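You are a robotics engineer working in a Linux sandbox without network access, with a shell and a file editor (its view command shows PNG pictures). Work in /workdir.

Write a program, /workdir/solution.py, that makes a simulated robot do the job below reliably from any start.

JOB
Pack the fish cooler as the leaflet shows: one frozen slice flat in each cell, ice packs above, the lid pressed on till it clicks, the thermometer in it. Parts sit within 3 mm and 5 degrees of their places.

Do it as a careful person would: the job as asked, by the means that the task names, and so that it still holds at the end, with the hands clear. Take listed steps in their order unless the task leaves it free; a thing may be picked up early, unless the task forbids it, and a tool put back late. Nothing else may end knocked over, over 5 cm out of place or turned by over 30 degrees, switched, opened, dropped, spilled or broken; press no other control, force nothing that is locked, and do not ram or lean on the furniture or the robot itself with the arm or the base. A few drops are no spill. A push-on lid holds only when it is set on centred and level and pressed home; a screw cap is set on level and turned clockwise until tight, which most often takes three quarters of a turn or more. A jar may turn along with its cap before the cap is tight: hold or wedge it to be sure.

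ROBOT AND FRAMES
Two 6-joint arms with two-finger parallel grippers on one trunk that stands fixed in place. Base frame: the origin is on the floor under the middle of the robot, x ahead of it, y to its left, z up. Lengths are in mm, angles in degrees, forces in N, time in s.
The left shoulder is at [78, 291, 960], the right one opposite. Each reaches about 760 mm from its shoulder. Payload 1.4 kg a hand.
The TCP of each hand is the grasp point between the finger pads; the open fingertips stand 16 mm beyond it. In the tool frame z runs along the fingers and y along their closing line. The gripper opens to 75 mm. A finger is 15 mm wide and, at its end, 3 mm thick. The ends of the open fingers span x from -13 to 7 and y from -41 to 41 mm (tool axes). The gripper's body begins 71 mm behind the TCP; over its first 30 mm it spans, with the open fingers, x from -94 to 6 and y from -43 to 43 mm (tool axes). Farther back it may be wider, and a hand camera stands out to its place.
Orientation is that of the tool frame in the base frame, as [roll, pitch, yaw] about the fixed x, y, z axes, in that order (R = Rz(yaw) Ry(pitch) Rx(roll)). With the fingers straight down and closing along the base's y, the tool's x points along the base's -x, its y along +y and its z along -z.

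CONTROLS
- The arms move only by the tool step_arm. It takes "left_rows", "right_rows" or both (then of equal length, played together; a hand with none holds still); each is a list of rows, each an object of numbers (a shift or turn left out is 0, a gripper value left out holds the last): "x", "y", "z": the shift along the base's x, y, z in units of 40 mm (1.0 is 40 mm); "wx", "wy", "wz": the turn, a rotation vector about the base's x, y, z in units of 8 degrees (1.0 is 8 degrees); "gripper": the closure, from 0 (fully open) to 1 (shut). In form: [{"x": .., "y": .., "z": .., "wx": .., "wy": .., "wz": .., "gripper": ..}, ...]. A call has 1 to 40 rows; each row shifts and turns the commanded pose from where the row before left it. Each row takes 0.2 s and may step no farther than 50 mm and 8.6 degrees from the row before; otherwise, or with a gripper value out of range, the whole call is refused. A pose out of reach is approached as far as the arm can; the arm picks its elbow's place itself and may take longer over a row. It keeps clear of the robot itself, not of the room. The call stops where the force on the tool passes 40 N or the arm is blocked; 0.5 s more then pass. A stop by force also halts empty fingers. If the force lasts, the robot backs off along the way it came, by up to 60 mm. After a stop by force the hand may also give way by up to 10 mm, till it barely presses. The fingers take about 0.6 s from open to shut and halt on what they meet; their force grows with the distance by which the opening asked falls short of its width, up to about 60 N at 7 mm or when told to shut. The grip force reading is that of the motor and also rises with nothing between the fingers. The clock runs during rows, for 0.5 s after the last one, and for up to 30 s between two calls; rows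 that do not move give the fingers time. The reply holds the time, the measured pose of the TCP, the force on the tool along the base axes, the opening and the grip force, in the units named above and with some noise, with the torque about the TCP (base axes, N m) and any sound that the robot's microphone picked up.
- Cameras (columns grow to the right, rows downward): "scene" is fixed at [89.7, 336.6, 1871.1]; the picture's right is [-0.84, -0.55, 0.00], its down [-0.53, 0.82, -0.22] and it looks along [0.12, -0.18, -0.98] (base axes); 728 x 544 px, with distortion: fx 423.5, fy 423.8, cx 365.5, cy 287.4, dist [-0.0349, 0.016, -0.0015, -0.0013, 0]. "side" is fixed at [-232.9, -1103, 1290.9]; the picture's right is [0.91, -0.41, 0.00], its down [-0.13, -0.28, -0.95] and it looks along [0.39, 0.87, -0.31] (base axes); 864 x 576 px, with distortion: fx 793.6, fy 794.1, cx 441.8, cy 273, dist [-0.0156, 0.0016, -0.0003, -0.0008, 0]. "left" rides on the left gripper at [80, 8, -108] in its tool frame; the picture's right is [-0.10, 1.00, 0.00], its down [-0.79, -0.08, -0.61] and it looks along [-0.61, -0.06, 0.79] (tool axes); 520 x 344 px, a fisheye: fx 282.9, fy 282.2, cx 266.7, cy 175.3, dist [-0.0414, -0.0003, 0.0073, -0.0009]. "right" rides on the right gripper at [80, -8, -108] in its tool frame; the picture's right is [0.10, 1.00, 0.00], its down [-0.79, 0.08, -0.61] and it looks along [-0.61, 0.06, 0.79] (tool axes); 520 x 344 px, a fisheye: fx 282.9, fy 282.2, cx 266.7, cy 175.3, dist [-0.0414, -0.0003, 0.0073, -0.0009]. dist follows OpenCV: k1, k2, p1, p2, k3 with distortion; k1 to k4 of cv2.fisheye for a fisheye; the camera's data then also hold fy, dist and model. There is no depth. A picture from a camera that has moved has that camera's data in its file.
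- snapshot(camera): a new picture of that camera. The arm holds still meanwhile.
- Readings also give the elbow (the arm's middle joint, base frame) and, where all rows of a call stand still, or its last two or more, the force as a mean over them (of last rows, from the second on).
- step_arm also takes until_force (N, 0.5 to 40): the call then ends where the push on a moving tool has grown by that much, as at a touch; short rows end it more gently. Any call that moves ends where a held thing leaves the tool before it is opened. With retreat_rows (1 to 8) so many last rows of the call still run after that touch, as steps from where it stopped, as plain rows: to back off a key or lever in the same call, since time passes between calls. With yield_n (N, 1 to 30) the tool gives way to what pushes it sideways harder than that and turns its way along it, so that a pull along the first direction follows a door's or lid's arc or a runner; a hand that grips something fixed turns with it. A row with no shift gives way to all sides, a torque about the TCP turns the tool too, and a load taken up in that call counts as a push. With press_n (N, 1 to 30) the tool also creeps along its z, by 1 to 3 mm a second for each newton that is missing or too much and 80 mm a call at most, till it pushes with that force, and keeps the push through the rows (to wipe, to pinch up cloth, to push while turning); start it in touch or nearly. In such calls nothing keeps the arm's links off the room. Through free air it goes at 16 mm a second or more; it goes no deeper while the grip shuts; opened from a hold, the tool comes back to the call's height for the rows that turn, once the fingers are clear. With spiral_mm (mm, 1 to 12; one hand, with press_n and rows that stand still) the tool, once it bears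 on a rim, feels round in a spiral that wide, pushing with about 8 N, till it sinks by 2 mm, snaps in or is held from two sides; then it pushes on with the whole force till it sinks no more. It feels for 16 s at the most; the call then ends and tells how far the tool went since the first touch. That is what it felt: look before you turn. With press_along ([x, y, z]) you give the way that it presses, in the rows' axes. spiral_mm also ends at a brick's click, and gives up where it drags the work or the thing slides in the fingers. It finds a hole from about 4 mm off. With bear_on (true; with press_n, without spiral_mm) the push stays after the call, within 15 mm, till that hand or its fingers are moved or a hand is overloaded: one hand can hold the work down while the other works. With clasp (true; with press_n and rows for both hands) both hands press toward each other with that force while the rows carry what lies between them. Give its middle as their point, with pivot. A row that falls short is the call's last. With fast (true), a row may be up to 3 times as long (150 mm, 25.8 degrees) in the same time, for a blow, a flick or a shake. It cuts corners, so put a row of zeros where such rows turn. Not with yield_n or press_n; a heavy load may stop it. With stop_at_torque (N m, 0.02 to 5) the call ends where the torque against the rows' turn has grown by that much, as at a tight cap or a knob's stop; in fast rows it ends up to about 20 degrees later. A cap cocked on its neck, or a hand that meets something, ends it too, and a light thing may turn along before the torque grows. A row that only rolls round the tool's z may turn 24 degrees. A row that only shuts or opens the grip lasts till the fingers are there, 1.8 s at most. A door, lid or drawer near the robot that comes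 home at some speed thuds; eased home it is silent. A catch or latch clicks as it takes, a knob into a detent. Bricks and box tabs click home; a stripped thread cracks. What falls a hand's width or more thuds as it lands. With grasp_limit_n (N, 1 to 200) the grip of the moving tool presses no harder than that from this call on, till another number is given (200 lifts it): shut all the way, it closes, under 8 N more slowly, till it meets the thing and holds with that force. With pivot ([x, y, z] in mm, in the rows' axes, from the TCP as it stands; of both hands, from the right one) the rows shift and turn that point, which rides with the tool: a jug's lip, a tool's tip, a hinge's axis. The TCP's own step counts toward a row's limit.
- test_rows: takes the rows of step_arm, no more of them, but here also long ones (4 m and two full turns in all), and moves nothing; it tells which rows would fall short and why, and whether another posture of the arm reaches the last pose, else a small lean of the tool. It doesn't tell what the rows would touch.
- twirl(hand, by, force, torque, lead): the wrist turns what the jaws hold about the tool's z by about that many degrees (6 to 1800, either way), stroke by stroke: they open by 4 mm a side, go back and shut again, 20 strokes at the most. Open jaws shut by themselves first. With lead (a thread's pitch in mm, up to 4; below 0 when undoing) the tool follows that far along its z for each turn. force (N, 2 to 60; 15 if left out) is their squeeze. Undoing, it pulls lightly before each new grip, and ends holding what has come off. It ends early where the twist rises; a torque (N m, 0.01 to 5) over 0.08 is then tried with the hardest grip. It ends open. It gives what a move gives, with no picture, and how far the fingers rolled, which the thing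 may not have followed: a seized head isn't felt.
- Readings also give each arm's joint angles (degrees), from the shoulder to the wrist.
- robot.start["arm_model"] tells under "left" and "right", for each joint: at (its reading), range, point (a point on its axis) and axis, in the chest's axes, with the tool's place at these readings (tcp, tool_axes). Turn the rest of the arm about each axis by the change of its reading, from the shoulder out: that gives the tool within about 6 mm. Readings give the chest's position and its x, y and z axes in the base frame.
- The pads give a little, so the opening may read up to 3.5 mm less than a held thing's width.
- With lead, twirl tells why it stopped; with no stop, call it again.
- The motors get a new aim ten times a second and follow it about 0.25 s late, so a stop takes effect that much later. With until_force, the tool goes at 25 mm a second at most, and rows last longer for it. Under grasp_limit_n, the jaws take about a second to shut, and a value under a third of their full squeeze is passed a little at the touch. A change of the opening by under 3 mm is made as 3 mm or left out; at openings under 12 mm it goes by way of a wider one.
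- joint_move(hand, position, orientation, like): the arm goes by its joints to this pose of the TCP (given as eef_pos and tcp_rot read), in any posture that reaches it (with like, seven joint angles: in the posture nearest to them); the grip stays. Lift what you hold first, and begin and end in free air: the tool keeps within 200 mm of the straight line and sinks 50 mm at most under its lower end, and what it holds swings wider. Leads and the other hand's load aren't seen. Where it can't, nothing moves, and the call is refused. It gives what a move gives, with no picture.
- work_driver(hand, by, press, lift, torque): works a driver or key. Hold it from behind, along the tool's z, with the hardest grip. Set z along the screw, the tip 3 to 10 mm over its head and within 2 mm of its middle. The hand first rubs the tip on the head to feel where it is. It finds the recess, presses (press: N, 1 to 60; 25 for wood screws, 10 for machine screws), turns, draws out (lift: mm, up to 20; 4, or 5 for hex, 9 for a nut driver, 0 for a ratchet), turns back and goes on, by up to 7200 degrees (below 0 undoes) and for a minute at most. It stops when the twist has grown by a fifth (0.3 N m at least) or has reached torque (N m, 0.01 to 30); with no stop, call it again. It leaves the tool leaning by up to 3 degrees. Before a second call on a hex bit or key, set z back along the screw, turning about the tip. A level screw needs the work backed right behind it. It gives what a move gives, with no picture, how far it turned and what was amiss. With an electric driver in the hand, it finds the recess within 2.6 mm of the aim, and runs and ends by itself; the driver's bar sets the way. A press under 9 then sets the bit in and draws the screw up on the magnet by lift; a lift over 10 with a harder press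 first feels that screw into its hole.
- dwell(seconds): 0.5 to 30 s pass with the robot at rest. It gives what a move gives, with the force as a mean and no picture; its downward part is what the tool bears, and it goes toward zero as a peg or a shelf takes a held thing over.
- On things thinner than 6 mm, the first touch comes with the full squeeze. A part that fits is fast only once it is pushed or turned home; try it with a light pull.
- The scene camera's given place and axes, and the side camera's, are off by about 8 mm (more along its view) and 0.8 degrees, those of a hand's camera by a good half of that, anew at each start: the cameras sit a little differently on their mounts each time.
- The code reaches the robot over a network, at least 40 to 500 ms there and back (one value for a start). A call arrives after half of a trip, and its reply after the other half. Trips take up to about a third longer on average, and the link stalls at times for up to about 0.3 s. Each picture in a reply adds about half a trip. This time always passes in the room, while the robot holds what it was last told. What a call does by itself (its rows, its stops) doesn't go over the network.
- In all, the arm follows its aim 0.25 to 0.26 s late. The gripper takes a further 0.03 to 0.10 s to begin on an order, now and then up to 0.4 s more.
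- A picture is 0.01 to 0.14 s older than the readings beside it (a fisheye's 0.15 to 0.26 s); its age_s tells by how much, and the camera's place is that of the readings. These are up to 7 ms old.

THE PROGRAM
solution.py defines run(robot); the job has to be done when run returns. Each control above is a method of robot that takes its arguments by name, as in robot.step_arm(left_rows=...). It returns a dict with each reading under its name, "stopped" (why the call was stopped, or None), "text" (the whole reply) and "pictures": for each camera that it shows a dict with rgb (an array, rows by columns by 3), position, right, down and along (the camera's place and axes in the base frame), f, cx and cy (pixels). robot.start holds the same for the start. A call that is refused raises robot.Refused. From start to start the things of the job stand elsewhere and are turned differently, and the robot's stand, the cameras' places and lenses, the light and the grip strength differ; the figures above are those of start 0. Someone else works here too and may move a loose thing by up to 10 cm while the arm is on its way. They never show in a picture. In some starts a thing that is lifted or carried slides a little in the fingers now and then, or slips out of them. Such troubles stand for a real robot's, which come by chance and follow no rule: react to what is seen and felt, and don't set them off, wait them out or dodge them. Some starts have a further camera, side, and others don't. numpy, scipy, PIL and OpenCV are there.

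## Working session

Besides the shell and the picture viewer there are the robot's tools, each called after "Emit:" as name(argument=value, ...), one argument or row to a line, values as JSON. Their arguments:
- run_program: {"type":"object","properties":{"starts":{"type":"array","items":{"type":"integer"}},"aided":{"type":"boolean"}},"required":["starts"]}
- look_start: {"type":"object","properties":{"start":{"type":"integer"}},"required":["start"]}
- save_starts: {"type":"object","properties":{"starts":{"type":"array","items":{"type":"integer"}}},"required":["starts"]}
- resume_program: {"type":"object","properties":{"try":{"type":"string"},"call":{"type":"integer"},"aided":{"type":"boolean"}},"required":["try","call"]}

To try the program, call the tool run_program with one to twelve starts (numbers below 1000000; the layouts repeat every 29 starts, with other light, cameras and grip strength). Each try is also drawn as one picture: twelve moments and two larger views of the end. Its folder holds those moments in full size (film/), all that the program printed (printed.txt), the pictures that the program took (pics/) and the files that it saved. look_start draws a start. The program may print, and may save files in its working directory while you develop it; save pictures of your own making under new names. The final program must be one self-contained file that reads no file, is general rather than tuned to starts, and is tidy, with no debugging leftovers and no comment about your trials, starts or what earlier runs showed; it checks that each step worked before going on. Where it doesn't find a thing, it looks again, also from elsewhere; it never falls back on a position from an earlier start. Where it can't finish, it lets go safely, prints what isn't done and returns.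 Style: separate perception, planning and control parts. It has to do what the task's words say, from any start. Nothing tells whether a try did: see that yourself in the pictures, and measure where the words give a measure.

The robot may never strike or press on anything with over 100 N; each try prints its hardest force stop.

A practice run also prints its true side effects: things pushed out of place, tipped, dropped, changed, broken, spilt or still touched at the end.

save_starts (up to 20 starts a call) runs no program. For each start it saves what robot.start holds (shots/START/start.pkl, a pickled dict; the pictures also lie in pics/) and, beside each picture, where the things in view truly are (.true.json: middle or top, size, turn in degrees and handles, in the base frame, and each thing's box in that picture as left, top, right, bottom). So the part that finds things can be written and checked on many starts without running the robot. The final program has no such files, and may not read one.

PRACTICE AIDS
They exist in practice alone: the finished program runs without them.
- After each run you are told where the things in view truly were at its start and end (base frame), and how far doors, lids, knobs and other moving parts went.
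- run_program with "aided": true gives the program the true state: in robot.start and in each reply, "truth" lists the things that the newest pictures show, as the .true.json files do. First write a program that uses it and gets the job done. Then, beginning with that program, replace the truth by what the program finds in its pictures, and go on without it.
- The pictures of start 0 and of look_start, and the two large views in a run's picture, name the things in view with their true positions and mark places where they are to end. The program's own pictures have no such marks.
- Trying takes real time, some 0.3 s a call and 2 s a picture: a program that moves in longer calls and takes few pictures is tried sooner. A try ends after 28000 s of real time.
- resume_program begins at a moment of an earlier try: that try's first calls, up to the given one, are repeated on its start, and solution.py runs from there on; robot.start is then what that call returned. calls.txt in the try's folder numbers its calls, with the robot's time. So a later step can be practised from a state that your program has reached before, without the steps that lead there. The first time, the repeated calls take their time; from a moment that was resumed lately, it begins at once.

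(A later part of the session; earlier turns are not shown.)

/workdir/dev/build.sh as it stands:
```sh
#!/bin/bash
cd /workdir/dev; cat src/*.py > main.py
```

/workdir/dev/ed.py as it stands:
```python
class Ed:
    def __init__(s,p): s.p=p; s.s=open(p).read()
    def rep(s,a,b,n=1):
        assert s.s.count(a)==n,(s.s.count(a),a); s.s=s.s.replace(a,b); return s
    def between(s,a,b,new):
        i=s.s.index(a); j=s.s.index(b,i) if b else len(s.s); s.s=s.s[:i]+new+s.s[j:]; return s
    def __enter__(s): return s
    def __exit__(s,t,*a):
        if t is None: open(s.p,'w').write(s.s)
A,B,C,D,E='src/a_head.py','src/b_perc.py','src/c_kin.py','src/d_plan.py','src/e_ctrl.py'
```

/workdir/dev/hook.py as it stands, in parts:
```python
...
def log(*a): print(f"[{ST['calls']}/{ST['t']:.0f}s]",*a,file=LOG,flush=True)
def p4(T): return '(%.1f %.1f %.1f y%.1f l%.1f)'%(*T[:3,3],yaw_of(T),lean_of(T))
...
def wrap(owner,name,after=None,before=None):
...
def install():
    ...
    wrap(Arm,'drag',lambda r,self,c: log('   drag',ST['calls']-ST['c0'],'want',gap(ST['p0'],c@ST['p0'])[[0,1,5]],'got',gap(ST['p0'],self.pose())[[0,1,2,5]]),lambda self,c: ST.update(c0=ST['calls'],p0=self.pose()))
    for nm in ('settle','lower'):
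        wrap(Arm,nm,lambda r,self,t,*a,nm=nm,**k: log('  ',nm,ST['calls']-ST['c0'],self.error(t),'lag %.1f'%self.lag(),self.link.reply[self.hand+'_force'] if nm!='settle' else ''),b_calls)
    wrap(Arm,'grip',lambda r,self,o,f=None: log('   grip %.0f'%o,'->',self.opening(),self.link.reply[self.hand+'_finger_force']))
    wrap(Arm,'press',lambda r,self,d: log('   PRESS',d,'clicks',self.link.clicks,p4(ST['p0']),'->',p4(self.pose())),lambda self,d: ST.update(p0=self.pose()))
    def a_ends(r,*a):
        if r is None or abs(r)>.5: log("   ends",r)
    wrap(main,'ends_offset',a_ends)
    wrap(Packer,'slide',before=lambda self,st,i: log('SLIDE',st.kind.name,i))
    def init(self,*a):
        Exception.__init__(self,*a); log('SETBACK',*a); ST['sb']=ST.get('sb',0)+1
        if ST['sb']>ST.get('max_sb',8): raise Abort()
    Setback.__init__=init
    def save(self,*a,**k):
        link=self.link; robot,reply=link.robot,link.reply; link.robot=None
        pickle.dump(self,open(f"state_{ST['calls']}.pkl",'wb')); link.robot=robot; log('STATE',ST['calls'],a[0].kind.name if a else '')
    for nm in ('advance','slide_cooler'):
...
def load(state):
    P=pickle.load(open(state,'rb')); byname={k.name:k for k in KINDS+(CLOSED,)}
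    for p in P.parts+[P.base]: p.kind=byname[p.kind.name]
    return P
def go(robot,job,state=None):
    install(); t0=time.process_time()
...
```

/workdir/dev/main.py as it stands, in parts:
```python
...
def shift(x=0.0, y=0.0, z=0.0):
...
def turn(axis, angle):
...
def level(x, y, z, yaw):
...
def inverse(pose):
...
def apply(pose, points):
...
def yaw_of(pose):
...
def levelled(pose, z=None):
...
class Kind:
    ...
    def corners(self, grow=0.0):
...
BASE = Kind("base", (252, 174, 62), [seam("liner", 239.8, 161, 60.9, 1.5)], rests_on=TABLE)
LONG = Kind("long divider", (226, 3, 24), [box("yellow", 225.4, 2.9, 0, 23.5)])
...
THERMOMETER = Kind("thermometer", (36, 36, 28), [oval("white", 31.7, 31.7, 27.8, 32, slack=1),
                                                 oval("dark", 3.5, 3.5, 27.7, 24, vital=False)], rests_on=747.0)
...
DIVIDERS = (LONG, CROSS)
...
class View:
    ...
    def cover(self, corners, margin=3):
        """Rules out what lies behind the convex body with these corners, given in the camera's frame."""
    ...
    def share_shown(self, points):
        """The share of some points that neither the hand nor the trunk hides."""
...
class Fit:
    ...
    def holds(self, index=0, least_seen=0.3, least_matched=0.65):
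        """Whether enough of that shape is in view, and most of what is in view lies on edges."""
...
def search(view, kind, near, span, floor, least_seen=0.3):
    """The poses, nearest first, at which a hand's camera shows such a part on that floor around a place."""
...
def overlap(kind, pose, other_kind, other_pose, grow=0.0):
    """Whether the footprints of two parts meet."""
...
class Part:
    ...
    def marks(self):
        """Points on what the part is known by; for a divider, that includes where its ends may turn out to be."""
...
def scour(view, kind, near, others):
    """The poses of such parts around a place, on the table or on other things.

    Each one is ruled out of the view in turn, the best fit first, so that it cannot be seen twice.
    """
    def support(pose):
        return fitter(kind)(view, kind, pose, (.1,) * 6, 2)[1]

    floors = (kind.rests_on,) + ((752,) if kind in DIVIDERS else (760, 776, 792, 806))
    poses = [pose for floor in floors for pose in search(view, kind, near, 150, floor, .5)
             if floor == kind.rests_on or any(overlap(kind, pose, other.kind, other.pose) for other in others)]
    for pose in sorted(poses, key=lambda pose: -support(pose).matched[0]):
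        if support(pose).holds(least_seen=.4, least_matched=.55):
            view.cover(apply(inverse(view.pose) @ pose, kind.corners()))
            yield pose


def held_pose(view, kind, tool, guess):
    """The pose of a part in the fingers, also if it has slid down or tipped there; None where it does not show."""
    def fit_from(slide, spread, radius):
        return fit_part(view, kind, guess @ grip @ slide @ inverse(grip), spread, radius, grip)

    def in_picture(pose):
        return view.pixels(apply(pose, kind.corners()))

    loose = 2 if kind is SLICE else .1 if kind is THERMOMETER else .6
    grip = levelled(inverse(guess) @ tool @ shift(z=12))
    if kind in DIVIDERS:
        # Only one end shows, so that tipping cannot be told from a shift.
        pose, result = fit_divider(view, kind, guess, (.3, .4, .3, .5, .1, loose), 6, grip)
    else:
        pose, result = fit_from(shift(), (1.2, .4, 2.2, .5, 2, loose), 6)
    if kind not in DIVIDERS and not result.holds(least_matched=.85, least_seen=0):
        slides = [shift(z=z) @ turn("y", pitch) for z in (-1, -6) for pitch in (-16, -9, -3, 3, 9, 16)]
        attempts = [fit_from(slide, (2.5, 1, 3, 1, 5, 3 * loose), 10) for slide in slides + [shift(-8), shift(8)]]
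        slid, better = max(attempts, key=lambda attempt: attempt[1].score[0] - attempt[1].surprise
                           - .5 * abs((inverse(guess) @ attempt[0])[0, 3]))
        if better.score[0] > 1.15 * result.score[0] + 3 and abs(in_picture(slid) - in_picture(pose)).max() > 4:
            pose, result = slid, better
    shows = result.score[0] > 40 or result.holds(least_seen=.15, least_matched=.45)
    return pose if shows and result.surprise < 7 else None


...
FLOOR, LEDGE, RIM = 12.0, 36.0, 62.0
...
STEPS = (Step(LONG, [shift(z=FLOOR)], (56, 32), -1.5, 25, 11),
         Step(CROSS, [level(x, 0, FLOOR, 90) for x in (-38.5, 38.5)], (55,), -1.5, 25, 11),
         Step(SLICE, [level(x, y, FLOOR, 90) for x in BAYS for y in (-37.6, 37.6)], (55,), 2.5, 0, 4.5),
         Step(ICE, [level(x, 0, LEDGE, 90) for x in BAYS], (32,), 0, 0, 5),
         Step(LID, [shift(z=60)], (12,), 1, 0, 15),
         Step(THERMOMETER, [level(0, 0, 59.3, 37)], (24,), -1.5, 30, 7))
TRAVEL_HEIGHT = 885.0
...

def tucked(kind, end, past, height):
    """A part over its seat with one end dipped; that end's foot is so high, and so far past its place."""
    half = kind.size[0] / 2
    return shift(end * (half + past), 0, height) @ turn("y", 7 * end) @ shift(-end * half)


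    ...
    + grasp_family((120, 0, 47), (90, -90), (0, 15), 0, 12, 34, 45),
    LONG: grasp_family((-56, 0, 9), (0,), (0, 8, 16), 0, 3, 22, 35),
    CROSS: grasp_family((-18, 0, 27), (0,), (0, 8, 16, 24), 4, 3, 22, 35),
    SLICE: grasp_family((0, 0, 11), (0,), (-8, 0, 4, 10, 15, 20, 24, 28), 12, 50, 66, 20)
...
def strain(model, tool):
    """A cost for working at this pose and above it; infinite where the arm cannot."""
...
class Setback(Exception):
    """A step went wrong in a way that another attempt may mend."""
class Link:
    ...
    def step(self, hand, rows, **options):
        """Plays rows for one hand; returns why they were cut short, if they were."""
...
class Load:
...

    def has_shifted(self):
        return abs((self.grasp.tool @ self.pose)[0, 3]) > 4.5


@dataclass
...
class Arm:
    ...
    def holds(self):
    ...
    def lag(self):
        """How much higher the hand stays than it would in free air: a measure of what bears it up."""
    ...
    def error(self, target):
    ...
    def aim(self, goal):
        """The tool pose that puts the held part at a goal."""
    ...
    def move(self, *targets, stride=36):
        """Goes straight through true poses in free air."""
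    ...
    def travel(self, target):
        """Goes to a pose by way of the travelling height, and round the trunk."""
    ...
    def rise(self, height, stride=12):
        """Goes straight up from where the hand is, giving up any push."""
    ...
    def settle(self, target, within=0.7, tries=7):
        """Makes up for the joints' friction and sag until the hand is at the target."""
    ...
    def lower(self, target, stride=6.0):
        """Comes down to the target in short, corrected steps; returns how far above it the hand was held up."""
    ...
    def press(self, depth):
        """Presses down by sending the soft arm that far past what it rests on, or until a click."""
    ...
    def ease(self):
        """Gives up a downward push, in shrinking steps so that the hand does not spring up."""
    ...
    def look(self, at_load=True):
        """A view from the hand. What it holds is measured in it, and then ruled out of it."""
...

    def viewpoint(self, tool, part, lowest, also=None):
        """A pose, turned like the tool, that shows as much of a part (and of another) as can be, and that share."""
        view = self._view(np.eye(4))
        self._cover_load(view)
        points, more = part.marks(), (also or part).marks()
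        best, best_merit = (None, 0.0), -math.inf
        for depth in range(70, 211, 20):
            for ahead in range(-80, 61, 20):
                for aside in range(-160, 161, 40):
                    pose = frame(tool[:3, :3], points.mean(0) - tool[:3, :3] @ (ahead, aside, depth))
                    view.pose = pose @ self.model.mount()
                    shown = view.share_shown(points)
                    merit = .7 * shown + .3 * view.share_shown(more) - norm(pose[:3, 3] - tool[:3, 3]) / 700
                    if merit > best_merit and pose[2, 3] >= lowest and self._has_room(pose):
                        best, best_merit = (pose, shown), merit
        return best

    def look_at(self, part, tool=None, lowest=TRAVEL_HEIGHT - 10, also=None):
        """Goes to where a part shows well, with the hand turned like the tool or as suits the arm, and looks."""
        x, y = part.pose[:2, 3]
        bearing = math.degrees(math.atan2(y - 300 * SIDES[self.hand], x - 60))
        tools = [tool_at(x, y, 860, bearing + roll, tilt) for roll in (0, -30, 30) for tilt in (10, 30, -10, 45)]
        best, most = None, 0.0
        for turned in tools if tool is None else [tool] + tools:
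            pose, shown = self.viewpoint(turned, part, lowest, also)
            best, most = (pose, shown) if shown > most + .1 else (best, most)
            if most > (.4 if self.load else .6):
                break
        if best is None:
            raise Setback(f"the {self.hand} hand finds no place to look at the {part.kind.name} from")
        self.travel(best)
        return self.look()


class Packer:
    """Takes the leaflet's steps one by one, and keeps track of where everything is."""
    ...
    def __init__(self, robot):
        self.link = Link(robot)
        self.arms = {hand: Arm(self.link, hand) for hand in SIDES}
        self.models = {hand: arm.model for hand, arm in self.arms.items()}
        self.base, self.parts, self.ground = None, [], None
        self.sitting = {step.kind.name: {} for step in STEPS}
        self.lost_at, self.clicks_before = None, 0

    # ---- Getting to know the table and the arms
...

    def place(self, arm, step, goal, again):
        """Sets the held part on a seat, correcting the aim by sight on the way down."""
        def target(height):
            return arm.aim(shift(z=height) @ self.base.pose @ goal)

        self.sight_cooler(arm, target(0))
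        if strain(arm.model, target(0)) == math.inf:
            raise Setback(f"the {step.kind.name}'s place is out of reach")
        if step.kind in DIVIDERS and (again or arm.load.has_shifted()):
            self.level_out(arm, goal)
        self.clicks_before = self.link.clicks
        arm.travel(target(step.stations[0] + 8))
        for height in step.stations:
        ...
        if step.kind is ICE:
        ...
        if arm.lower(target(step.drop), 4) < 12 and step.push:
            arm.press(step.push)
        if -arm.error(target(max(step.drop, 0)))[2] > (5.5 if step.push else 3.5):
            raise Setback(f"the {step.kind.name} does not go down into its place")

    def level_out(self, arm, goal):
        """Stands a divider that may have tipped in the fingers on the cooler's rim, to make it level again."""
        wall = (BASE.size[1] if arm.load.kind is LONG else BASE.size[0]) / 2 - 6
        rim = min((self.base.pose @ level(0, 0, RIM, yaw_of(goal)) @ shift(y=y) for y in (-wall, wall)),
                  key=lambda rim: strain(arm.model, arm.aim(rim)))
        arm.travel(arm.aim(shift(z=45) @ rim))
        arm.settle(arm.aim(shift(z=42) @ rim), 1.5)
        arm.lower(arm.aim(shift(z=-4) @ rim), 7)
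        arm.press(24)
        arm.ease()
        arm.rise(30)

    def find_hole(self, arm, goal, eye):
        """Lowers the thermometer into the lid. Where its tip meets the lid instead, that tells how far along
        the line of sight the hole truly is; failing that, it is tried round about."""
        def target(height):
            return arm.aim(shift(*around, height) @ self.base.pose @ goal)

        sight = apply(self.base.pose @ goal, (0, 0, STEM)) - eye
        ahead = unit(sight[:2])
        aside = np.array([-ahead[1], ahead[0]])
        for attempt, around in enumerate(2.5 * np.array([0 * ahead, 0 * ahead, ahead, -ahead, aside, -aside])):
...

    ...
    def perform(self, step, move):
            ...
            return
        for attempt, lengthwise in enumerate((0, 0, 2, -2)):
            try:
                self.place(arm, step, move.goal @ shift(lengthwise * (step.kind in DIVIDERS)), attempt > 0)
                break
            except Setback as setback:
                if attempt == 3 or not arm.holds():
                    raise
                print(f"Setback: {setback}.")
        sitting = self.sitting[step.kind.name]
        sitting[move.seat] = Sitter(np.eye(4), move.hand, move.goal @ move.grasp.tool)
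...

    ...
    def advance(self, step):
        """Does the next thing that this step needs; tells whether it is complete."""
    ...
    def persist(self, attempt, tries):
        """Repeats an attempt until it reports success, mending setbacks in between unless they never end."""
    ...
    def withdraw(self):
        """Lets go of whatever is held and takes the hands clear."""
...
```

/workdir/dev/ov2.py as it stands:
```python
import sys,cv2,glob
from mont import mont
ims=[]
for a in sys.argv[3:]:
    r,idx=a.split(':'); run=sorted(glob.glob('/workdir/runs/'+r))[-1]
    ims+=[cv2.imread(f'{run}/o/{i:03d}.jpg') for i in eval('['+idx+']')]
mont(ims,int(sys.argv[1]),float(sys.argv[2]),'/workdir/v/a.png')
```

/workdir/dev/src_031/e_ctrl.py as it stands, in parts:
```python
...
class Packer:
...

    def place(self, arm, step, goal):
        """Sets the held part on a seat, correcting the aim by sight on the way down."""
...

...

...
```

```bash
cd /workdir/dev; export OMP_NUM_THREADS=1 OPENBLAS_NUM_THREADS=1; python3 - <<'EOF'
from ed import *
with Ed(D) as e:
    e.rep("(0, 8, 16), 0, 3, 22, 35)","(0, 8, 16), 0, 3, 22, 60)")
    e.rep("(0, 8, 16, 24), 4, 3, 22, 35)","(0, 8, 16, 24), 4, 3, 22, 60)")
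    e.rep('''def tucked(kind''','''def varied(kind, misses):
    """How a divider's aim is changed after so many misses: swung about its held end, or slid lengthwise."""
    swing, slide = ((0, 0), (0, 0), (.8, 0), (-.8, 0), (0, 2), (0, -2))[misses % 6 if kind in DIVIDERS else 0]
    return shift(slide - kind.size[0] / 2) @ turn("z", swing) @ shift(kind.size[0] / 2)


def tucked(kind''')
with Ed(B) as e:
    e.between('''    floors = (kind.rests_on,) + ((752,)''','''def held_pose''','''    floors = (kind.rests_on,) + ((752,) if kind in DIVIDERS else (760, 776, 792, 806))
    others = [other for other in others if other.kind is BASE or kind not in DIVIDERS]
    poses = [levelled(pose, floor) if kind in DIVIDERS else pose
             for floor in floors for pose in search(view, kind, near, 150, floor, .5)
             if floor == kind.rests_on or any(overlap(kind, pose, other.kind, other.pose) for other in others)]
    for pose in sorted(poses, key=lambda pose: -support(pose).matched[0]):
        if support(pose).holds(least_seen=.4, least_matched=.55):
            view.cover(apply(inverse(view.pose) @ pose, kind.corners()))
            yield pose


''')
with Ed(E) as e:
    e.rep('''
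    def has_shifted(self):
        return abs((self.grasp.tool @ self.pose)[0, 3]) > 4.5
''','')
    e.rep('''    def viewpoint(self, tool, part, lowest, also=None):
        """A pose, turned like the tool, that shows as much of a part (and of another) as can be, and that share."""
''','''    def viewpoint(self, tool, part, lowest, base=None):
        """A pose, turned like the tool, that shows as much of a part as can be, and that share.

        For a part in the cooler, its base has to show as well. The long divider is then looked at from its side,
        as from within its plane a raised end does not show.
        """
''')
    e.rep('''        points, more = part.marks(), (also or part).marks()
''','''        points, more = part.marks(), (base or part).marks()
        least_slant = .5 if base and part.kind is LONG else 0
''')
    e.rep('''                    shown = view.share_shown(points)
''','''                    _, y, z = (inverse(part.pose) @ view.pose)[:3, 3]
                    shown = view.share_shown(points) * (abs(y) >= least_slant * z)
''')
    e.rep("lowest=TRAVEL_HEIGHT - 10, also=None)","lowest=TRAVEL_HEIGHT - 10, base=None)")
    e.rep("self.viewpoint(turned, part, lowest, also)","self.viewpoint(turned, part, lowest, base)")
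    e.rep('''        self.travel(best)
        return self.look()
''','''        self.travel(best)
        return self.look(at_load=self.load is not None and self.load.kind not in DIVIDERS)
''')
    e.rep('''        self.lost_at, self.clicks_before = None, 0
''','''        self.lost_at, self.clicks_before, self.misses = None, 0, Counter()
''')
    e.rep("def place(self, arm, step, goal, again):","def place(self, arm, step, goal):")
    e.rep('''        if step.kind in DIVIDERS and (again or arm.load.has_shifted()):
            self.level_out(arm, goal)
''','''        felt_higher = self.level_out(arm, goal) if step.kind in DIVIDERS else 0
''')
    e.rep('''            arm.press(step.push)
        if -arm.error(target(max(step.drop, 0)))[2] > (5.5 if step.push else 3.5):
''','''            arm.press(step.push)
            arm.ease()
        if -arm.error(target(max(step.drop, 0)))[2] - felt_higher > (6.5 if step.kind is THERMOMETER else 3.5):
''')
    e.between('''    def level_out(''','''    def find_hole''','''    def level_out(self, arm, goal):
        """Stands a divider on the cooler's rim, which makes it level in the fingers and tells how they hold it.

        Returns how much higher than reckoned the hand then is, as far as that may be the arm's own error.
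        """
        wall = (BASE.size[1] if arm.load.kind is LONG else BASE.size[0]) / 2 - 6
        rim = min((self.base.pose @ level(0, 0, RIM, yaw_of(goal)) @ shift(y=y) for y in (-wall, wall)),
                  key=lambda rim: strain(arm.model, arm.aim(rim)))
        arm.travel(arm.aim(shift(z=45) @ rim))
        arm.settle(arm.aim(shift(z=42) @ rim), 1.5)
        arm.lower(arm.aim(shift(z=-12) @ rim), 7)
        arm.press(25)
        arm.ease()
        higher = -arm.error(arm.aim(rim))[2]
        arm.rise(30)
        if abs(higher) > 11:
            raise Setback(f"the {arm.load.kind.name} does not stand on the rim")
        arm.load.pose = arm.load.pose @ shift(z=np.clip(higher, -3, 3) - higher)
        return np.clip(higher, -3, 3)

''')
    e.rep('''        for attempt, lengthwise in enumerate((0, 0, 2, -2)):
            try:
                self.place(arm, step, move.goal @ shift(lengthwise * (step.kind in DIVIDERS)), attempt > 0)
                break
            except Setback as setback:
                if attempt == 3 or not arm.holds():
                    raise
                print(f"Setback: {setback}.")
''','''        for attempts_left in (3, 2, 1, 0):
            goal = move.goal @ varied(step.kind, self.attempts[step.kind.name, move.seat])
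            self.attempts[step.kind.name, move.seat] += 1
            try:
                self.place(arm, step, goal)
                break
            except Setback as setback:
                if not attempts_left or not arm.holds():
                    raise
                print(f"Setback: {setback}.")
''')
    e.rep("self.clicks_before, self.misses = None","self.clicks_before, self.attempts = None")
EOF
./build.sh; python3 - <<'EOF'
import re
s=open('/workdir/dev/hook.py').read()
s=s.replace("    wrap(Packer,'slide',before","    wrap(Packer,'level_out',lambda r,self,arm,g: log('   LEVEL %.1f'%r))\n    wrap(Arm,'ease',lambda r,self: log('   ease',p4(self.pose()),'lag %.1f'%self.lag()) if self.load else None)\n    wrap(Packer,'slide',before")
s=s.replace("    return P\ndef go","    if not hasattr(P,'attempts'): P.attempts=Counter()\n    return P\ndef go")
open('/workdir/dev/hook.py','w').write(s)
EOF
cat > /workdir/solution.py <<'EOF'
import sys; sys.path.insert(0,'/workdir/dev')
import hook
from main import *
def job(P):
    for st in STEPS[:2]:
        print(st.kind.name,P.persist(lambda: P.advance(st),16))
    P.withdraw()
def run(robot):
    hook.ST['max_sb']=7
    hook.go(robot,job,'/workdir/runs/035_start136/state_53.pkl')
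EOF
```

```text
(no output)
```

Emit:
resume_program(
  try="035_start136",
  call=53,
  aided=true,
)

```text
start 136: the program ran to its end; ended at 464 s after 199 calls; force stops 0; side effects: none; picture: runs/038_start136/film.png
truly, at the start (base frame, mm): blue cooler base middle [442.0, 167.0, 771.0], turned -90.0 degrees; long divider middle [312.0, 508.0, 756.0], turned -90.0 degrees; cross divider middle [272.0, 553.0, 765.0], turned -90.0 degrees; cross divider middle [232.0, 552.0, 765.0], turned -90.0 degrees; frozen fish slice middle [250.0, -54.0, 753.0], turned -81.0 degrees; frozen fish slice middle [252.0, -145.0, 753.0], turned -95.0 degrees; frozen fish slice middle [260.0, -211.0, 753.0], turned -90.0 degrees; frozen fish slice middle [333.0, -52.0, 753.0], turned -98.0 degrees; frozen fish slice middle [335.0, -144.0, 753.0], turned -84.0 degrees; frozen fish slice middle [337.0, -235.0, 753.0], turned 87.0 degrees; ice pack middle [463.0, -49.0, 754.0], turned -89.0 degrees; ice pack middle [465.0, -141.0, 754.0], turned -89.0 degrees; ice pack middle [467.0, -233.0, 754.0], turned -89.0 degrees; round thermometer middle [252.0, 417.0, 761.0], turned -90.0 degrees; white cooler lid middle [440.0, 508.0, 762.0], turned -90.0 degrees; right fish tray middle [378.0, -142.0, 745.0], turned -89.0 degrees
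truly, at the end (base frame, mm): blue cooler base middle [443.0, 167.0, 771.0], turned -90.0 degrees; long divider middle [443.0, 167.0, 764.0], turned 90.0 degrees; cross divider middle [443.0, 128.0, 773.0], turned 180.0 degrees; cross divider middle [444.0, 205.0, 773.0], turned 180.0 degrees; frozen fish slice middle [250.0, -54.0, 753.0], turned -81.0 degrees; frozen fish slice middle [252.0, -145.0, 753.0], turned -95.0 degrees; frozen fish slice middle [260.0, -211.0, 753.0], turned -90.0 degrees; frozen fish slice middle [333.0, -52.0, 753.0], turned -98.0 degrees; frozen fish slice middle [335.0, -144.0, 753.0], turned -84.0 degrees; frozen fish slice middle [337.0, -235.0, 753.0], turned 87.0 degrees; ice pack middle [463.0, -49.0, 754.0], turned -89.0 degrees; ice pack middle [465.0, -141.0, 754.0], turned -89.0 degrees; ice pack middle [467.0, -233.0, 754.0], turned -89.0 degrees; round thermometer middle [253.0, 417.0, 761.0], turned -90.0 degrees; white cooler lid middle [440.0, 508.0, 762.0], turned -90.0 degrees; left fish tray middle [372.0, 508.0, 752.0], turned -90.0 degrees
long divider True
cross divider True
```

```bash
cd /workdir/dev; grep -vE "^\S+ +p \(" ../runs/038_start136/log.txt | cut -c1-170 | head -150
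```

```text
[53/0s] STATE 53 long divider
[53/0s] MOVE long divider left tilt 0 cost 2.0 (327.7 519.3 744.0 y91.1 l0.0) -> (0.0 0.0 12.0 y180.0 l0.0) seat 0
[54/154s]    grip 22 -> 21.5 0.0
[56/157s] PIC 0 left take_hold
[56/157s]    ends -2.25
[56/157s]    refit long divider m118/118/118 s0.3 (331.1 516.9 745.3 y90.6 l0.3) d[-2.5 -3.4  1.3 -0.1 -0.3 -0.5]
[57/160s]    settle 0 [-0.7 -1.2 -1.8 -0.1  0.2 -0.3] lag 1.4 
[58/160s] PIC 1 left take_hold
[58/160s]    ends 1.5
[58/160s]    refit long divider m75/82/118 s0.3 (331.1 518.3 745.2 y90.8 l0.3) d[ 1.4  0.  -0.1  0.   0.   0.2]
[60/163s]    settle 2 [0.6 0.7 1.1 0.1 0.1 0.1] lag -0.7 
[65/169s]    lower 5 [ 0.9 -0.2  1.8 -0.1  0.1 -0.4] lag 0.9 [0.8, 0.2, 0.4]
[68/173s]    settle 3 [-0.7  0.  -0.5  0.2 -0.  -0.1] lag -1.2 
[70/176s]    grip 0 -> 1.9 57.2
[73/188s] PIC 2 left place
[73/188s]    refit base m182/182/182 s0.7 (465.8 176.3 740.4 y90.2 l0.1) d[-1.2 -1.8  0.4  0.1  0.  -0.2]
[77/194s]    settle 3 [-1.3  0.6 -0.1  0.1 -0.2  0.2] lag -0.7 
[85/205s]    lower 8 [  0.1   0.2 -10.4  -0.2   0.1  -0.1] lag 11.5 [-2.1, 1.9, 8.0]
[87/208s]    PRESS 25 clicks 0 (384.4 230.4 827.5 y90.3 l179.8) -> (385.1 230.9 826.3 y90.4 l179.8)
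[89/211s]    ease (384.9 231.1 827.8 y90.3 l179.8) lag 5.8
[90/213s]    LEVEL -1.3
[92/216s]    lower 1 [ 0.1 -0.4  0.5 -0.   0.1  0.1] lag 1.4 [-2.0, 0.5, -0.3]
[92/216s]    settle 0 [ 0.1 -0.4  0.5 -0.   0.1  0.1] lag 1.4 
[93/216s] PIC 3 left place
[93/216s]    ends 1.0
[93/216s]    load m24/24/118 s0.5 [ 0.8  0.1 -0.  -0.   0.   0.2]
[93/216s]    refit base m119/119/182 s0.8 (466.0 177.5 740.1 y90.5 l0.2) d[ 1.2 -0.2 -0.3  0.   0.1  0.2]
[95/220s]    settle 2 [ 0.5  0.5  0.4 -0.2 -0.1  0.1] lag 1.4 
[97/223s]    lower 2 [-0.6 -0.5 -0.3  0.2  0.1 -0. ] lag 2.2 [1.4, 0.0, 0.2]
[97/223s]    settle 0 [-0.6 -0.5 -0.3  0.2  0.1 -0. ] lag 2.2 
[98/223s] PIC 4 left place
[98/223s]    refit base m107/107/182 s0.2 (466.3 177.4 740.1 y90.5 l0.2) d[-0.1 -0.3 -0.   0.   0.   0. ]
[100/226s]    settle 2 [ 0.3  0.5  0.5  0.  -0.1 -0.1] lag 1.5 
[111/241s]    lower 11 [ 0.7 -0.4 -0.3 -0.4  0.3  0.1] lag 5.2 [0.7, -0.6, 3.9]
[114/245s]    PRESS 25 clicks 0 (465.4 233.1 777.4 y90.2 l179.7) -> (465.5 233.2 775.6 y90.3 l179.6)
[116/249s]    ease (465.4 233.2 777.4 y90.3 l179.6) lag 6.0
[117/250s]    grip 13 -> 13.0 0.1
[118/252s] STATE 118 long divider
[119/254s]    grip 75 -> 74.9 0.1
[121/257s] PIC 5 left examine
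[121/257s]    refit base m125/125/182 s0.7 (466.7 176.5 740.4 y90.3 l0.0) d[-1.  -0.4  0.3 -0.1 -0.1 -0.2]
[121/257s]    ends None
[121/257s]    refit long divider m84/91/118 s0.1 (467.7 176.5 752.4 y90.4 l0.0) d[-0.  -1.   0.   0.   0.   0.2]
[121/257s]   SEAT long divider [0. 0.] [-0.  -1.   0.   0.   0.   0.2] truth [1. 0. 0. 0.]
[121/257s] STATE 121 cross divider
[121/257s] MOVE cross divider left tilt 0 cost 1.5 (286.7 560.6 751.7 y-89.8 l0.1) -> (-38.5 0.0 12.0 y90.0 l0.0) seat 0
[122/259s]    grip 22 -> 21.8 0.0
[124/266s] PIC 6 left take_hold
[124/266s]    refit cross divider m68/78/78 s0.5 (288.8 561.0 752.5 y-89.2 l0.1) d[-0.4  2.1  0.8 -0.1 -0.1  0.5]
[126/270s]    settle 1 [0.5 0.3 0.8 0.2 0.  0. ] lag 1.0 
[127/270s] PIC 7 left take_hold
[127/270s]    refit cross divider m71/78/78 s0.4 (289.5 561.0 752.9 y-89.3 l0.2) d[-0.   0.7  0.5 -0.  -0.  -0.1]
[129/274s]    settle 2 [-0.3  0.2  0.9  0.2 -0.1  0.1] lag -0.1 
[133/279s]    lower 4 [ 0.3 -0.3 -0.   0.1 -0.   0. ] lag 1.9 [-0.1, 0.5, 0.7]
[133/279s]    settle 0 [ 0.3 -0.3 -0.   0.1 -0.   0. ] lag 1.9 
[135/282s]    grip 0 -> 1.9 56.5
[138/290s] PIC 8 left place
[138/290s]    refit base m182/182/182 s1.5 (462.7 176.9 739.5 y90.2 l0.4) d[ 0.4  4.  -0.8  0.3  0.2 -0.1]
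[141/297s]    settle 2 [ 0.2  0.6 -1.3  0.1 -0.   0.1] lag 1.6 
[148/306s]    lower 7 [ -0.8  -0.1 -18.3   0.1   0.1  -0. ] lag 13.5 [3.7, -0.3, 8.8]
[150/309s]    PRESS 25 clicks 0 (447.2 297.3 849.9 y-179.8 l179.6) -> (447.1 297.6 848.6 y-179.8 l179.7)
[152/312s]    ease (446.9 297.1 850.2 y-179.8 l179.7) lag 6.1
[153/314s]    LEVEL 3.0
[155/318s]    lower 1 [ 0.5 -1.7  2.4 -0.1 -0.1  0.1] lag 1.4 [-0.4, 1.0, -0.1]
[156/319s]    settle 1 [-0.3 -0.2  1.1  0.  -0.1  0.1] lag 0.7 
[157/319s] PIC 9 left place
[157/319s]    ends -1.5
[157/319s]    load m24/24/78 s0.4 [-1.7 -0.3 -0.   0.   0.   0.2]
[157/319s]    refit base m154/154/182 s0.4 (463.3 176.6 739.7 y90.2 l0.3) d[-0.3 -0.6  0.2 -0.  -0.1 -0. ]
[159/323s]    settle 2 [ 0.4  0.6  1.2 -0.1 -0.3 -0.1] lag 0.0 
[175/344s]    lower 16 [-0.5  0.3 -3.6  0.2  0.3 -0.1] lag 12.2 [2.0, -1.2, 5.5]
[177/347s]    PRESS 25 clicks 0 (446.2 137.7 800.0 y-180.0 l179.8) -> (446.1 137.3 798.8 y-180.0 l179.7)
[179/350s]    ease (445.8 138.0 800.6 y-180.0 l179.6) lag 6.0
[180/351s]    grip 13 -> 13.0 0.0
[181/354s] STATE 181 cross divider
[182/355s]    grip 75 -> 74.6 0.0
[184/358s] PIC 10 left examine
[184/358s]    refit base m161/161/182 s0.3 (463.3 177.2 739.5 y90.2 l0.4) d[ 0.6 -0.1 -0.2  0.1  0.1  0.1]
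[184/358s]    refit cross divider m70/70/78 s0.3 (464.0 137.9 751.7 y-179.9 l0.3) d[-0.4  0.8  0.1 -0.1  0.  -0.2]
[184/358s]   SEAT cross divider [-38.5   0. ] [-0.4  0.8  0.1 -0.1  0.  -0.2] truth [0.  0.5 0.  0. ]
[184/358s] MOVE cross divider left tilt 0 cost 1.5 (250.6 564.7 740.4 y-89.6 l0.2) -> (38.5 0.0 12.0 y90.0 l0.0) seat 1
[185/360s]    grip 22 -> 21.6 0.0
[187/364s] PIC 11 left take_hold
[187/364s]    ends 0.75
[187/364s]    refit cross divider m63/78/78 s0.1 (249.8 563.9 740.1 y-89.2 l0.2) d[ 0.8 -0.8 -0.3 -0.1  0.   0.3]
[189/368s]    settle 1 [ 0.2 -1.1 -0.2 -0.2  0.1 -0.1] lag -0.1 
[190/368s] PIC 12 left take_hold
[190/368s]    refit cross divider m64/78/78 s0.1 (250.3 563.6 740.2 y-89.3 l0.4) d[ 0.3  0.5  0.  -0.2 -0.  -0. ]
[191/370s]    settle 1 [-0.3 -0.9 -0.3  0.2 -0.1 -0.1] lag -0.4 
[195/375s]    lower 4 [ 0.3  0.8  1.2  0.5 -0.3 -0. ] lag 0.6 [-0.5, -0.6, 0.2]
[196/376s]    settle 1 [ 0.2 -0.1  1.3  0.3 -0.2 -0. ] lag -0.4 
[198/379s]    grip 0 -> 2.2 57.3
[201/388s] PIC 13 left place
[201/388s]    refit base m181/181/182 s1.9 (462.9 177.0 738.7 y90.2 l0.5) d[-0.1  0.5 -0.9 -0.2 -0.6 -0.1]
[202/390s]    settle 0 [-0.8 -1.  -2.2  0.  -0.7  0.4] lag -0.6 
[211/402s]    lower 9 [-0.8 -0.5 -5.6 -0.   0.1 -0.1] lag 10.9 [1.2, 0.5, 5.3]
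[214/406s]    PRESS 25 clicks 0 (447.7 296.7 836.7 y-179.8 l179.5) -> (447.8 296.8 833.8 y-179.8 l179.5)
[216/410s]    ease (447.6 297.3 835.4 y-179.7 l179.6) lag 6.5
[217/411s]    LEVEL -3.0
[220/416s]    lower 2 [-0.4  0.2  1.3  0.   0.2  0. ] lag 2.1 [-0.5, 0.4, 0.4]
[220/416s]    settle 0 [-0.4  0.2  1.3  0.   0.2  0. ] lag 2.1 
[221/416s] PIC 14 left place
[221/416s]    load m18/22/78 s0.3 [ 0.4  0.2  0.  -0.2  0.   0.1]
[221/416s]    refit base m153/153/182 s1.1 (464.0 176.6 739.5 y90.2 l0.3) d[-0.5 -1.2  0.9  0.1  0.2  0.1]
[223/419s]    settle 2 [ 0.5  0.3  0.8 -0.1 -0.3 -0.1] lag 0.4 
[238/440s]    lower 15 [-0.6  0.  -0.1  0.   0.1  0. ] lag 2.4 [0.8, 0.7, -0.4]
[242/445s]    PRESS 25 clicks 0 (449.2 215.2 787.1 y-179.9 l179.8) -> (449.8 215.2 783.7 y-179.8 l180.0)
[244/449s]    ease (449.8 214.8 785.5 y-179.9 l180.0) lag 6.5
[245/450s]    grip 13 -> 13.2 0.1
[246/452s] STATE 246 cross divider
[247/454s]    grip 75 -> 75.0 0.1
[249/456s] PIC 15 left examine
[249/456s]    refit base m142/142/182 s0.6 (463.9 177.1 739.7 y90.3 l0.3) d[0.5 0.1 0.1 0.  0.2 0. ]
[249/456s]    refit cross divider m70/70/78 s0.2 (464.7 137.9 751.6 y-179.9 l0.3) d[-0.2 -0.1 -0.1  0.  -0.   0. ]
[249/456s]   SEAT cross divider [-38.5   0. ] [-0.6  0.7 -0.1  0.  -0.  -0.1] truth [0.  0.5 0.  0. ]
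[249/456s]    grip 75 -> 75.0 0.0
[251/460s] PIC 16 left examine
[251/460s]    refit base m155/155/182 s0.6 (464.5 177.7 739.5 y90.4 l0.3) d[ 0.7 -0.6 -0.2 -0.  -0.2  0.1]
[251/460s]    ends -1.5
[251/460s]    refit cross divider m70/70/78 s0.4 (465.7 215.9 751.6 y-179.7 l0.3) d[-1.4  0.3 -0.  -0.  -0.  -0. ]
[251/460s]   SEAT cross divider [38.5  0. ] [-1.   0.3 -0.  -0.  -0.  -0. ] truth [-1.   0.5  0.   0. ]
[252/464s] END cpu 3
```

```bash
cd /workdir; sed -i 's/state_53/state_139/; s/STEPS\[:2\]/STEPS[:1]/' solution.py; grep -E "STATE" runs/035_start136/log.txt | head -8
```

```text
[53/151s] STATE 53 
[53/151s] STATE 53 long divider
[139/284s] STATE 139 long divider
[142/288s] STATE 142 cross divider
[359/615s] STATE 359 cross divider
[429/719s] STATE 429 cross divider
[435/730s] STATE 435 cross divider
[469/808s] STATE 469 
```

Emit:
resume_program(
  try="035_start136",
  call=139,
  aided=true,
)

```text
start 136: the program ran to its end; ended at 293 s after 4 calls; force stops 0; side effects: none; picture: runs/039_start136/film.png
truly, at the start (base frame, mm): blue cooler base middle [442.0, 167.0, 771.0], turned -90.0 degrees; long divider middle [312.0, 508.0, 756.0], turned -90.0 degrees; cross divider middle [272.0, 553.0, 765.0], turned -90.0 degrees; cross divider middle [232.0, 552.0, 765.0], turned -90.0 degrees; frozen fish slice middle [250.0, -54.0, 753.0], turned -81.0 degrees; frozen fish slice middle [252.0, -145.0, 753.0], turned -95.0 degrees; frozen fish slice middle [260.0, -211.0, 753.0], turned -90.0 degrees; frozen fish slice middle [333.0, -52.0, 753.0], turned -98.0 degrees; frozen fish slice middle [335.0, -144.0, 753.0], turned -84.0 degrees; frozen fish slice middle [337.0, -235.0, 753.0], turned 87.0 degrees; ice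 pack middle [463.0, -49.0, 754.0], turned -89.0 degrees; ice pack middle [465.0, -141.0, 754.0], turned -89.0 degrees; ice pack middle [467.0, -233.0, 754.0], turned -89.0 degrees; round thermometer middle [252.0, 417.0, 761.0], turned -90.0 degrees; white cooler lid middle [440.0, 508.0, 762.0], turned -90.0 degrees; right fish tray middle [378.0, -142.0, 745.0], turned -89.0 degrees
truly, at the end (base frame, mm): blue cooler base middle [442.0, 168.0, 771.0], turned -90.0 degrees; long divider middle [443.0, 169.0, 764.0], turned 89.0 degrees; cross divider middle [272.0, 553.0, 765.0], turned -90.0 degrees; cross divider middle [232.0, 552.0, 765.0], turned -90.0 degrees; frozen fish slice middle [250.0, -54.0, 753.0], turned -81.0 degrees; frozen fish slice middle [252.0, -145.0, 753.0], turned -95.0 degrees; frozen fish slice middle [260.0, -211.0, 753.0], turned -90.0 degrees; frozen fish slice middle [333.0, -52.0, 753.0], turned -98.0 degrees; frozen fish slice middle [335.0, -144.0, 753.0], turned -84.0 degrees; frozen fish slice middle [337.0, -235.0, 753.0], turned 87.0 degrees; ice pack middle [463.0, -49.0, 754.0], turned -89.0 degrees; ice pack middle [465.0, -141.0, 754.0], turned -89.0 degrees; ice pack middle [467.0, -233.0, 754.0], turned -89.0 degrees; round thermometer middle [252.0, 417.0, 761.0], turned -90.0 degrees; white cooler lid middle [440.0, 508.0, 762.0], turned -90.0 degrees; left fish tray middle [372.0, 508.0, 752.0], turned -90.0 degrees
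long divider True
```

```bash
cd /workdir/dev; grep -vE "^\S+ +(p \(|settle|grip)" ../runs/039_start136/log.txt | cut -c1-170 | head -90
```

```text
[139/0s] STATE 139 long divider
[142/288s] PIC 0 left examine
[142/288s]    refit base m122/122/182 s0.5 (466.4 177.9 740.4 y90.4 l0.0) d[-0.1 -0.5  0.2 -0.1 -0.1  0. ]
[142/288s]    ends None
[142/288s]    refit long divider m81/89/118 s0.3 (466.8 177.9 752.4 y90.2 l0.0) d[-0.  -0.4  0.   0.  -0.  -0.2]
[142/288s]   SEAT long divider [0. 0.] [-0.  -0.4  0.   0.  -0.  -0.2] truth [ 1. -1.  0. -1.]
[143/293s] END cpu 0
```

```bash
cd /workdir/dev; python3 ov2.py 1 1.3 039_start136:0; grep -vE "^\S+ +(p \(|settle|grip)" ../runs/035_start136/log.txt | sed -n '/STATE 53 long/,/STATE 359/p' | cut -c1-170 | head -70
```

```text
[53/151s] STATE 53 long divider
[53/151s] MOVE long divider left tilt 0 cost 2.0 (327.7 519.3 744.0 y91.1 l0.0) -> (0.0 0.0 12.0 y180.0 l0.0) seat 0
[56/157s] PIC 24 left take_hold
[56/157s]    ends -2.25
[56/157s]    refit long divider m118/118/118 s0.3 (331.3 516.9 745.3 y90.6 l0.3) d[-2.4 -3.5  1.3 -0.1 -0.3 -0.6]
[59/161s] PIC 25 left take_hold
[59/161s]    refit long divider m73/82/118 s0.4 (331.9 517.2 745.8 y90.5 l0.2) d[ 0.2 -0.7  0.5  0.1  0.1 -0.1]
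[65/170s]    lower 4 [ 0.7  0.5  0.3  0.1 -0.3 -0.1] lag 0.6 [-0.1, -0.1, 1.0]
[72/188s] PIC 26 left place
[72/188s]    ends 1.75
[72/188s]    load m24/24/118 s0.4 [1.9 0.2 0.  0.2 0.  0.3]
[72/188s]    refit base m182/182/182 s0.7 (465.8 176.3 740.5 y90.2 l0.1) d[-1.2 -1.8  0.5  0.1  0.  -0.2]
[74/193s]    lower 1 [ 1.  -0.5  0.1 -0.2  0.2  0.1] lag 1.2 [-0.8, -0.2, 0.9]
[77/196s] PIC 27 left place
[77/196s]    load m24/24/118 s0.5 [ 0.   0.2 -0.  -0.   0.   0.1]
[77/196s]    refit base m117/117/182 s0.9 (465.7 177.9 740.2 y90.5 l0.2) d[ 1.6  0.  -0.4  0.   0.1  0.3]
[83/205s]    lower 3 [ 0.1 -0.4  1.6 -0.   0.   0. ] lag 1.6 [-0.3, 0.3, -0.1]
[84/205s] PIC 28 left place
[84/205s]    refit base m102/102/182 s0.3 (466.2 177.6 740.2 y90.4 l0.2) d[-0.4 -0.4 -0.   0.  -0.  -0.1]
[93/218s]    lower 6 [ -1.2  -0.8 -21.2  -0.5   0.5   0.1] lag 13.4 [0.5, -1.4, 5.5]
[93/218s] SETBACK the long divider does not go down into its place
[95/221s] PIC 29 left place
[95/221s]    load m24/24/118 s0.7 [ 0.   0.1  0.   0.1 -0.   0.2]
[95/221s]    refit base m182/182/182 s0.5 (465.5 176.7 740.4 y90.2 l0.1) d[-0.8  0.7  0.2 -0.1 -0.1 -0.2]
[106/237s]    lower 9 [-1.6  1.3 -3.9  0.2  0.4 -0. ] lag 16.8 [-1.4, -0.1, 11.0]
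[107/238s]    PRESS 24 clicks 0 (386.3 231.6 825.7 y89.6 l179.8) -> (386.5 232.2 825.0 y89.7 l179.9)
[112/247s]    lower 1 [ 0.1 -0.   0.2 -0.1  0.2  0.1] lag 2.3 [0.0, 0.3, 0.4]
[113/247s] PIC 30 left place
[113/247s]    load m22/22/118 s0.5 [ 0.2 -0.4 -0.  -0.1 -0.  -0.6]
[113/247s]    refit base m116/116/182 s0.8 (465.7 178.2 740.0 y90.4 l0.2) d[ 1.5 -0.1 -0.3  0.   0.1  0.2]
[116/252s]    lower 2 [-1.4 -0.3 -0.1 -0.1  0.2 -0.2] lag 3.0 [-0.5, 1.3, 0.9]
[118/254s] PIC 31 left place
[118/254s]    refit base m101/101/182 s0.3 (465.9 178.0 740.2 y90.3 l0.2) d[-0.2 -0.3  0.2  0.  -0.  -0.1]
[133/274s]    lower 11 [-0.2 -0.2 -7.4  0.   0.1 -0.1] lag 17.1 [0.0, -1.0, 9.7]
[135/277s]    PRESS 25 clicks 0 (465.9 234.9 781.5 y90.4 l179.8) -> (465.9 235.5 780.1 y90.6 l179.6)
[139/284s] STATE 139 long divider
[142/288s] PIC 32 left examine
[142/288s]    refit base m152/152/182 s1.2 (464.8 179.2 739.4 y90.4 l0.3) d[ 1.2  1.1 -0.9  0.1 -0.3  0. ]
[142/288s]    ends None
[142/288s]    refit long divider m101/110/118 s0.6 (464.1 179.2 751.4 y89.5 l0.3) d[ 0.   0.7  0.  -0.   0.  -0.9]
[142/288s]   SEAT long divider [0. 0.] [ 0.   0.7  0.  -0.   0.  -0.9] truth [ 0. -2. 12.  0.]
[142/288s] STATE 142 cross divider
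[142/288s] MOVE cross divider left tilt 0 cost 1.5 (286.7 560.6 751.7 y-89.8 l0.1) -> (-38.5 0.0 12.0 y90.0 l0.0) seat 0
[145/300s] PIC 33 left take_hold
[145/300s]    refit cross divider m69/78/78 s0.4 (288.4 561.3 752.2 y-89.1 l0.1) d[-0.7  1.8  0.5 -0.  -0.   0.7]
[148/304s] PIC 34 left take_hold
[148/304s]    ends -0.75
[148/304s]    refit cross divider m69/78/78 s0.1 (288.9 562.1 752.5 y-89.2 l0.1) d[-0.8  0.5  0.3 -0.  -0.  -0.1]
[153/311s]    lower 4 [ 0.5 -0.1  0.2  0.1  0.1 -0. ] lag -0.3 [0.4, 0.7, 0.3]
[158/322s] PIC 35 left place
[158/322s]    ends 1.75
[158/322s]    load m24/24/78 s0.2 [ 1.7 -0.6 -0.   0.1  0.   0.2]
[158/322s]    refit base m181/181/182 s1.3 (462.1 178.3 739.3 y90.1 l0.4) d[-0.9  2.7 -0.1  0.1  0.4 -0.2]
[161/328s]    lower 2 [ 0.3 -1.2  1.7 -0.1 -0.2  0.1] lag 0.8 [0.4, -0.1, 0.8]
[164/331s] PIC 36 left place
[164/331s]    ends 0.75
[164/331s]    load m24/24/78 s0.2 [ 0.7 -0.1 -0.   0.2  0.   0.2]
[164/331s]    refit base m154/154/182 s0.6 (463.4 178.5 739.7 y90.3 l0.4) d[ 0.2 -1.2  0.4 -0.  -0.1  0.2]
[172/342s]    lower 7 [  0.5  -0.5 -39.2  -0.1  -0.3   0. ] lag 10.8 [-2.9, 0.5, 1.3]
[172/342s] SETBACK the cross divider does not go down into its place
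[174/345s] PIC 37 left place
[174/345s]    load m24/24/78 s0.2 [-0.6  0.1  0.   0.2  0.   0.1]
[174/345s]    refit base m181/181/182 s0.7 (462.1 178.2 739.7 y90.2 l0.5) d[-0.3  1.2 -0.   0.1  0.2 -0.1]
[182/359s]    lower 6 [ -2.8   0.3 -16.    0.    0.7   0.1] lag 10.5 [-0.6, 0.2, 4.4]
[185/363s]    PRESS 24 clicks 0 (450.0 297.5 855.2 y179.6 l179.7) -> (449.8 297.8 851.1 y179.6 l179.6)
[195/379s]    lower 6 [-0.6 -0.2 -0.2 -0.3  0.3  0.1] lag 12.7 [-1.0, 0.2, 3.2]
[196/379s] PIC 38 left place
[196/379s]    ends -2.0
[196/379s]    load m22/22/78 s0.3 [-2.1 -0.2  0.  -0.2  0.  -0.3]
[196/379s]    refit base m155/155/182 s1.0 (463.1 177.0 738.8 y90.1 l0.4) d[-1.3 -1.  -0.9 -0.1 -0.1 -0.1]
```

View /workdir/v/a.png

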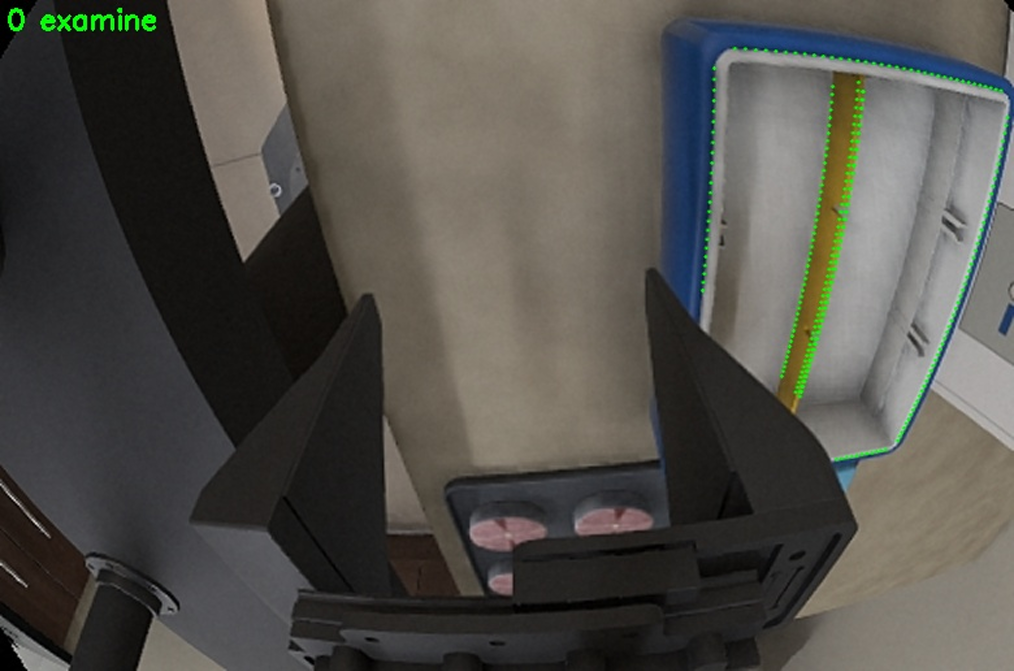

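```bash
cd /workdir; cat > solution.py <<'EOF'
import sys; sys.path.insert(0,'/workdir/dev')
import hook, main
from main import *
def job(P):
    v0=main.varied; n=[0]
    def v(kind,m):
        n[0]+=1
        if n[0]<=2: return shift(-113)@turn('z',1.4*(-1)**n[0])@shift(113)
        return v0(kind,m)
    main.varied=v
    l0=Packer.level_out
    def l(self,arm,goal):
        r=l0(self,arm,goal)
        return r+6 if n[0]==2 else r
    Packer.level_out=l
    for st in STEPS[:1]:
        print(st.kind.name,P.persist(lambda: P.advance(st),16))
    P.withdraw()
def run(robot):
    hook.ST['max_sb']=7
    hook.go(robot,job,'/workdir/runs/035_start136/state_53.pkl')
EOF
```

```text
(no output)
```

Emit:
resume_program(
  try="035_start136",
  call=53,
  aided=true,
)

```text
start 136: the program ran to its end; ended at 273 s after 77 calls; force stops 0; side effects: none; picture: runs/040_start136/film.png
truly, at the start (base frame, mm): blue cooler base middle [442.0, 167.0, 771.0], turned -90.0 degrees; long divider middle [312.0, 508.0, 756.0], turned -90.0 degrees; cross divider middle [272.0, 553.0, 765.0], turned -90.0 degrees; cross divider middle [232.0, 552.0, 765.0], turned -90.0 degrees; frozen fish slice middle [250.0, -54.0, 753.0], turned -81.0 degrees; frozen fish slice middle [252.0, -145.0, 753.0], turned -95.0 degrees; frozen fish slice middle [260.0, -211.0, 753.0], turned -90.0 degrees; frozen fish slice middle [333.0, -52.0, 753.0], turned -98.0 degrees; frozen fish slice middle [335.0, -144.0, 753.0], turned -84.0 degrees; frozen fish slice middle [337.0, -235.0, 753.0], turned 87.0 degrees; ice pack middle [463.0, -49.0, 754.0], turned -89.0 degrees; ice pack middle [465.0, -141.0, 754.0], turned -89.0 degrees; ice pack middle [467.0, -233.0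, 754.0], turned -89.0 degrees; round thermometer middle [252.0, 417.0, 761.0], turned -90.0 degrees; white cooler lid middle [440.0, 508.0, 762.0], turned -90.0 degrees; right fish tray middle [378.0, -142.0, 745.0], turned -89.0 degrees
truly, at the end (base frame, mm): blue cooler base middle [443.0, 169.0, 771.0], turned -91.0 degrees; long divider middle [443.0, 169.0, 764.0], turned 89.0 degrees; cross divider middle [272.0, 552.0, 765.0], turned -90.0 degrees; cross divider middle [232.0, 552.0, 765.0], turned -90.0 degrees; frozen fish slice middle [250.0, -54.0, 753.0], turned -81.0 degrees; frozen fish slice middle [252.0, -145.0, 753.0], turned -95.0 degrees; frozen fish slice middle [260.0, -211.0, 753.0], turned -90.0 degrees; frozen fish slice middle [333.0, -52.0, 753.0], turned -98.0 degrees; frozen fish slice middle [335.0, -144.0, 753.0], turned -84.0 degrees; frozen fish slice middle [337.0, -235.0, 753.0], turned 87.0 degrees; ice pack middle [463.0, -49.0, 754.0], turned -89.0 degrees; ice pack middle [465.0, -141.0, 754.0], turned -89.0 degrees; ice pack middle [467.0, -233.0, 754.0], turned -89.0 degrees; round thermometer middle [252.0, 417.0, 761.0], turned -90.0 degrees; white cooler lid middle [440.0, 508.0, 762.0], turned -90.0 degrees; left fish tray middle [372.0, 508.0, 752.0], turned -90.0 degrees
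long divider True
```

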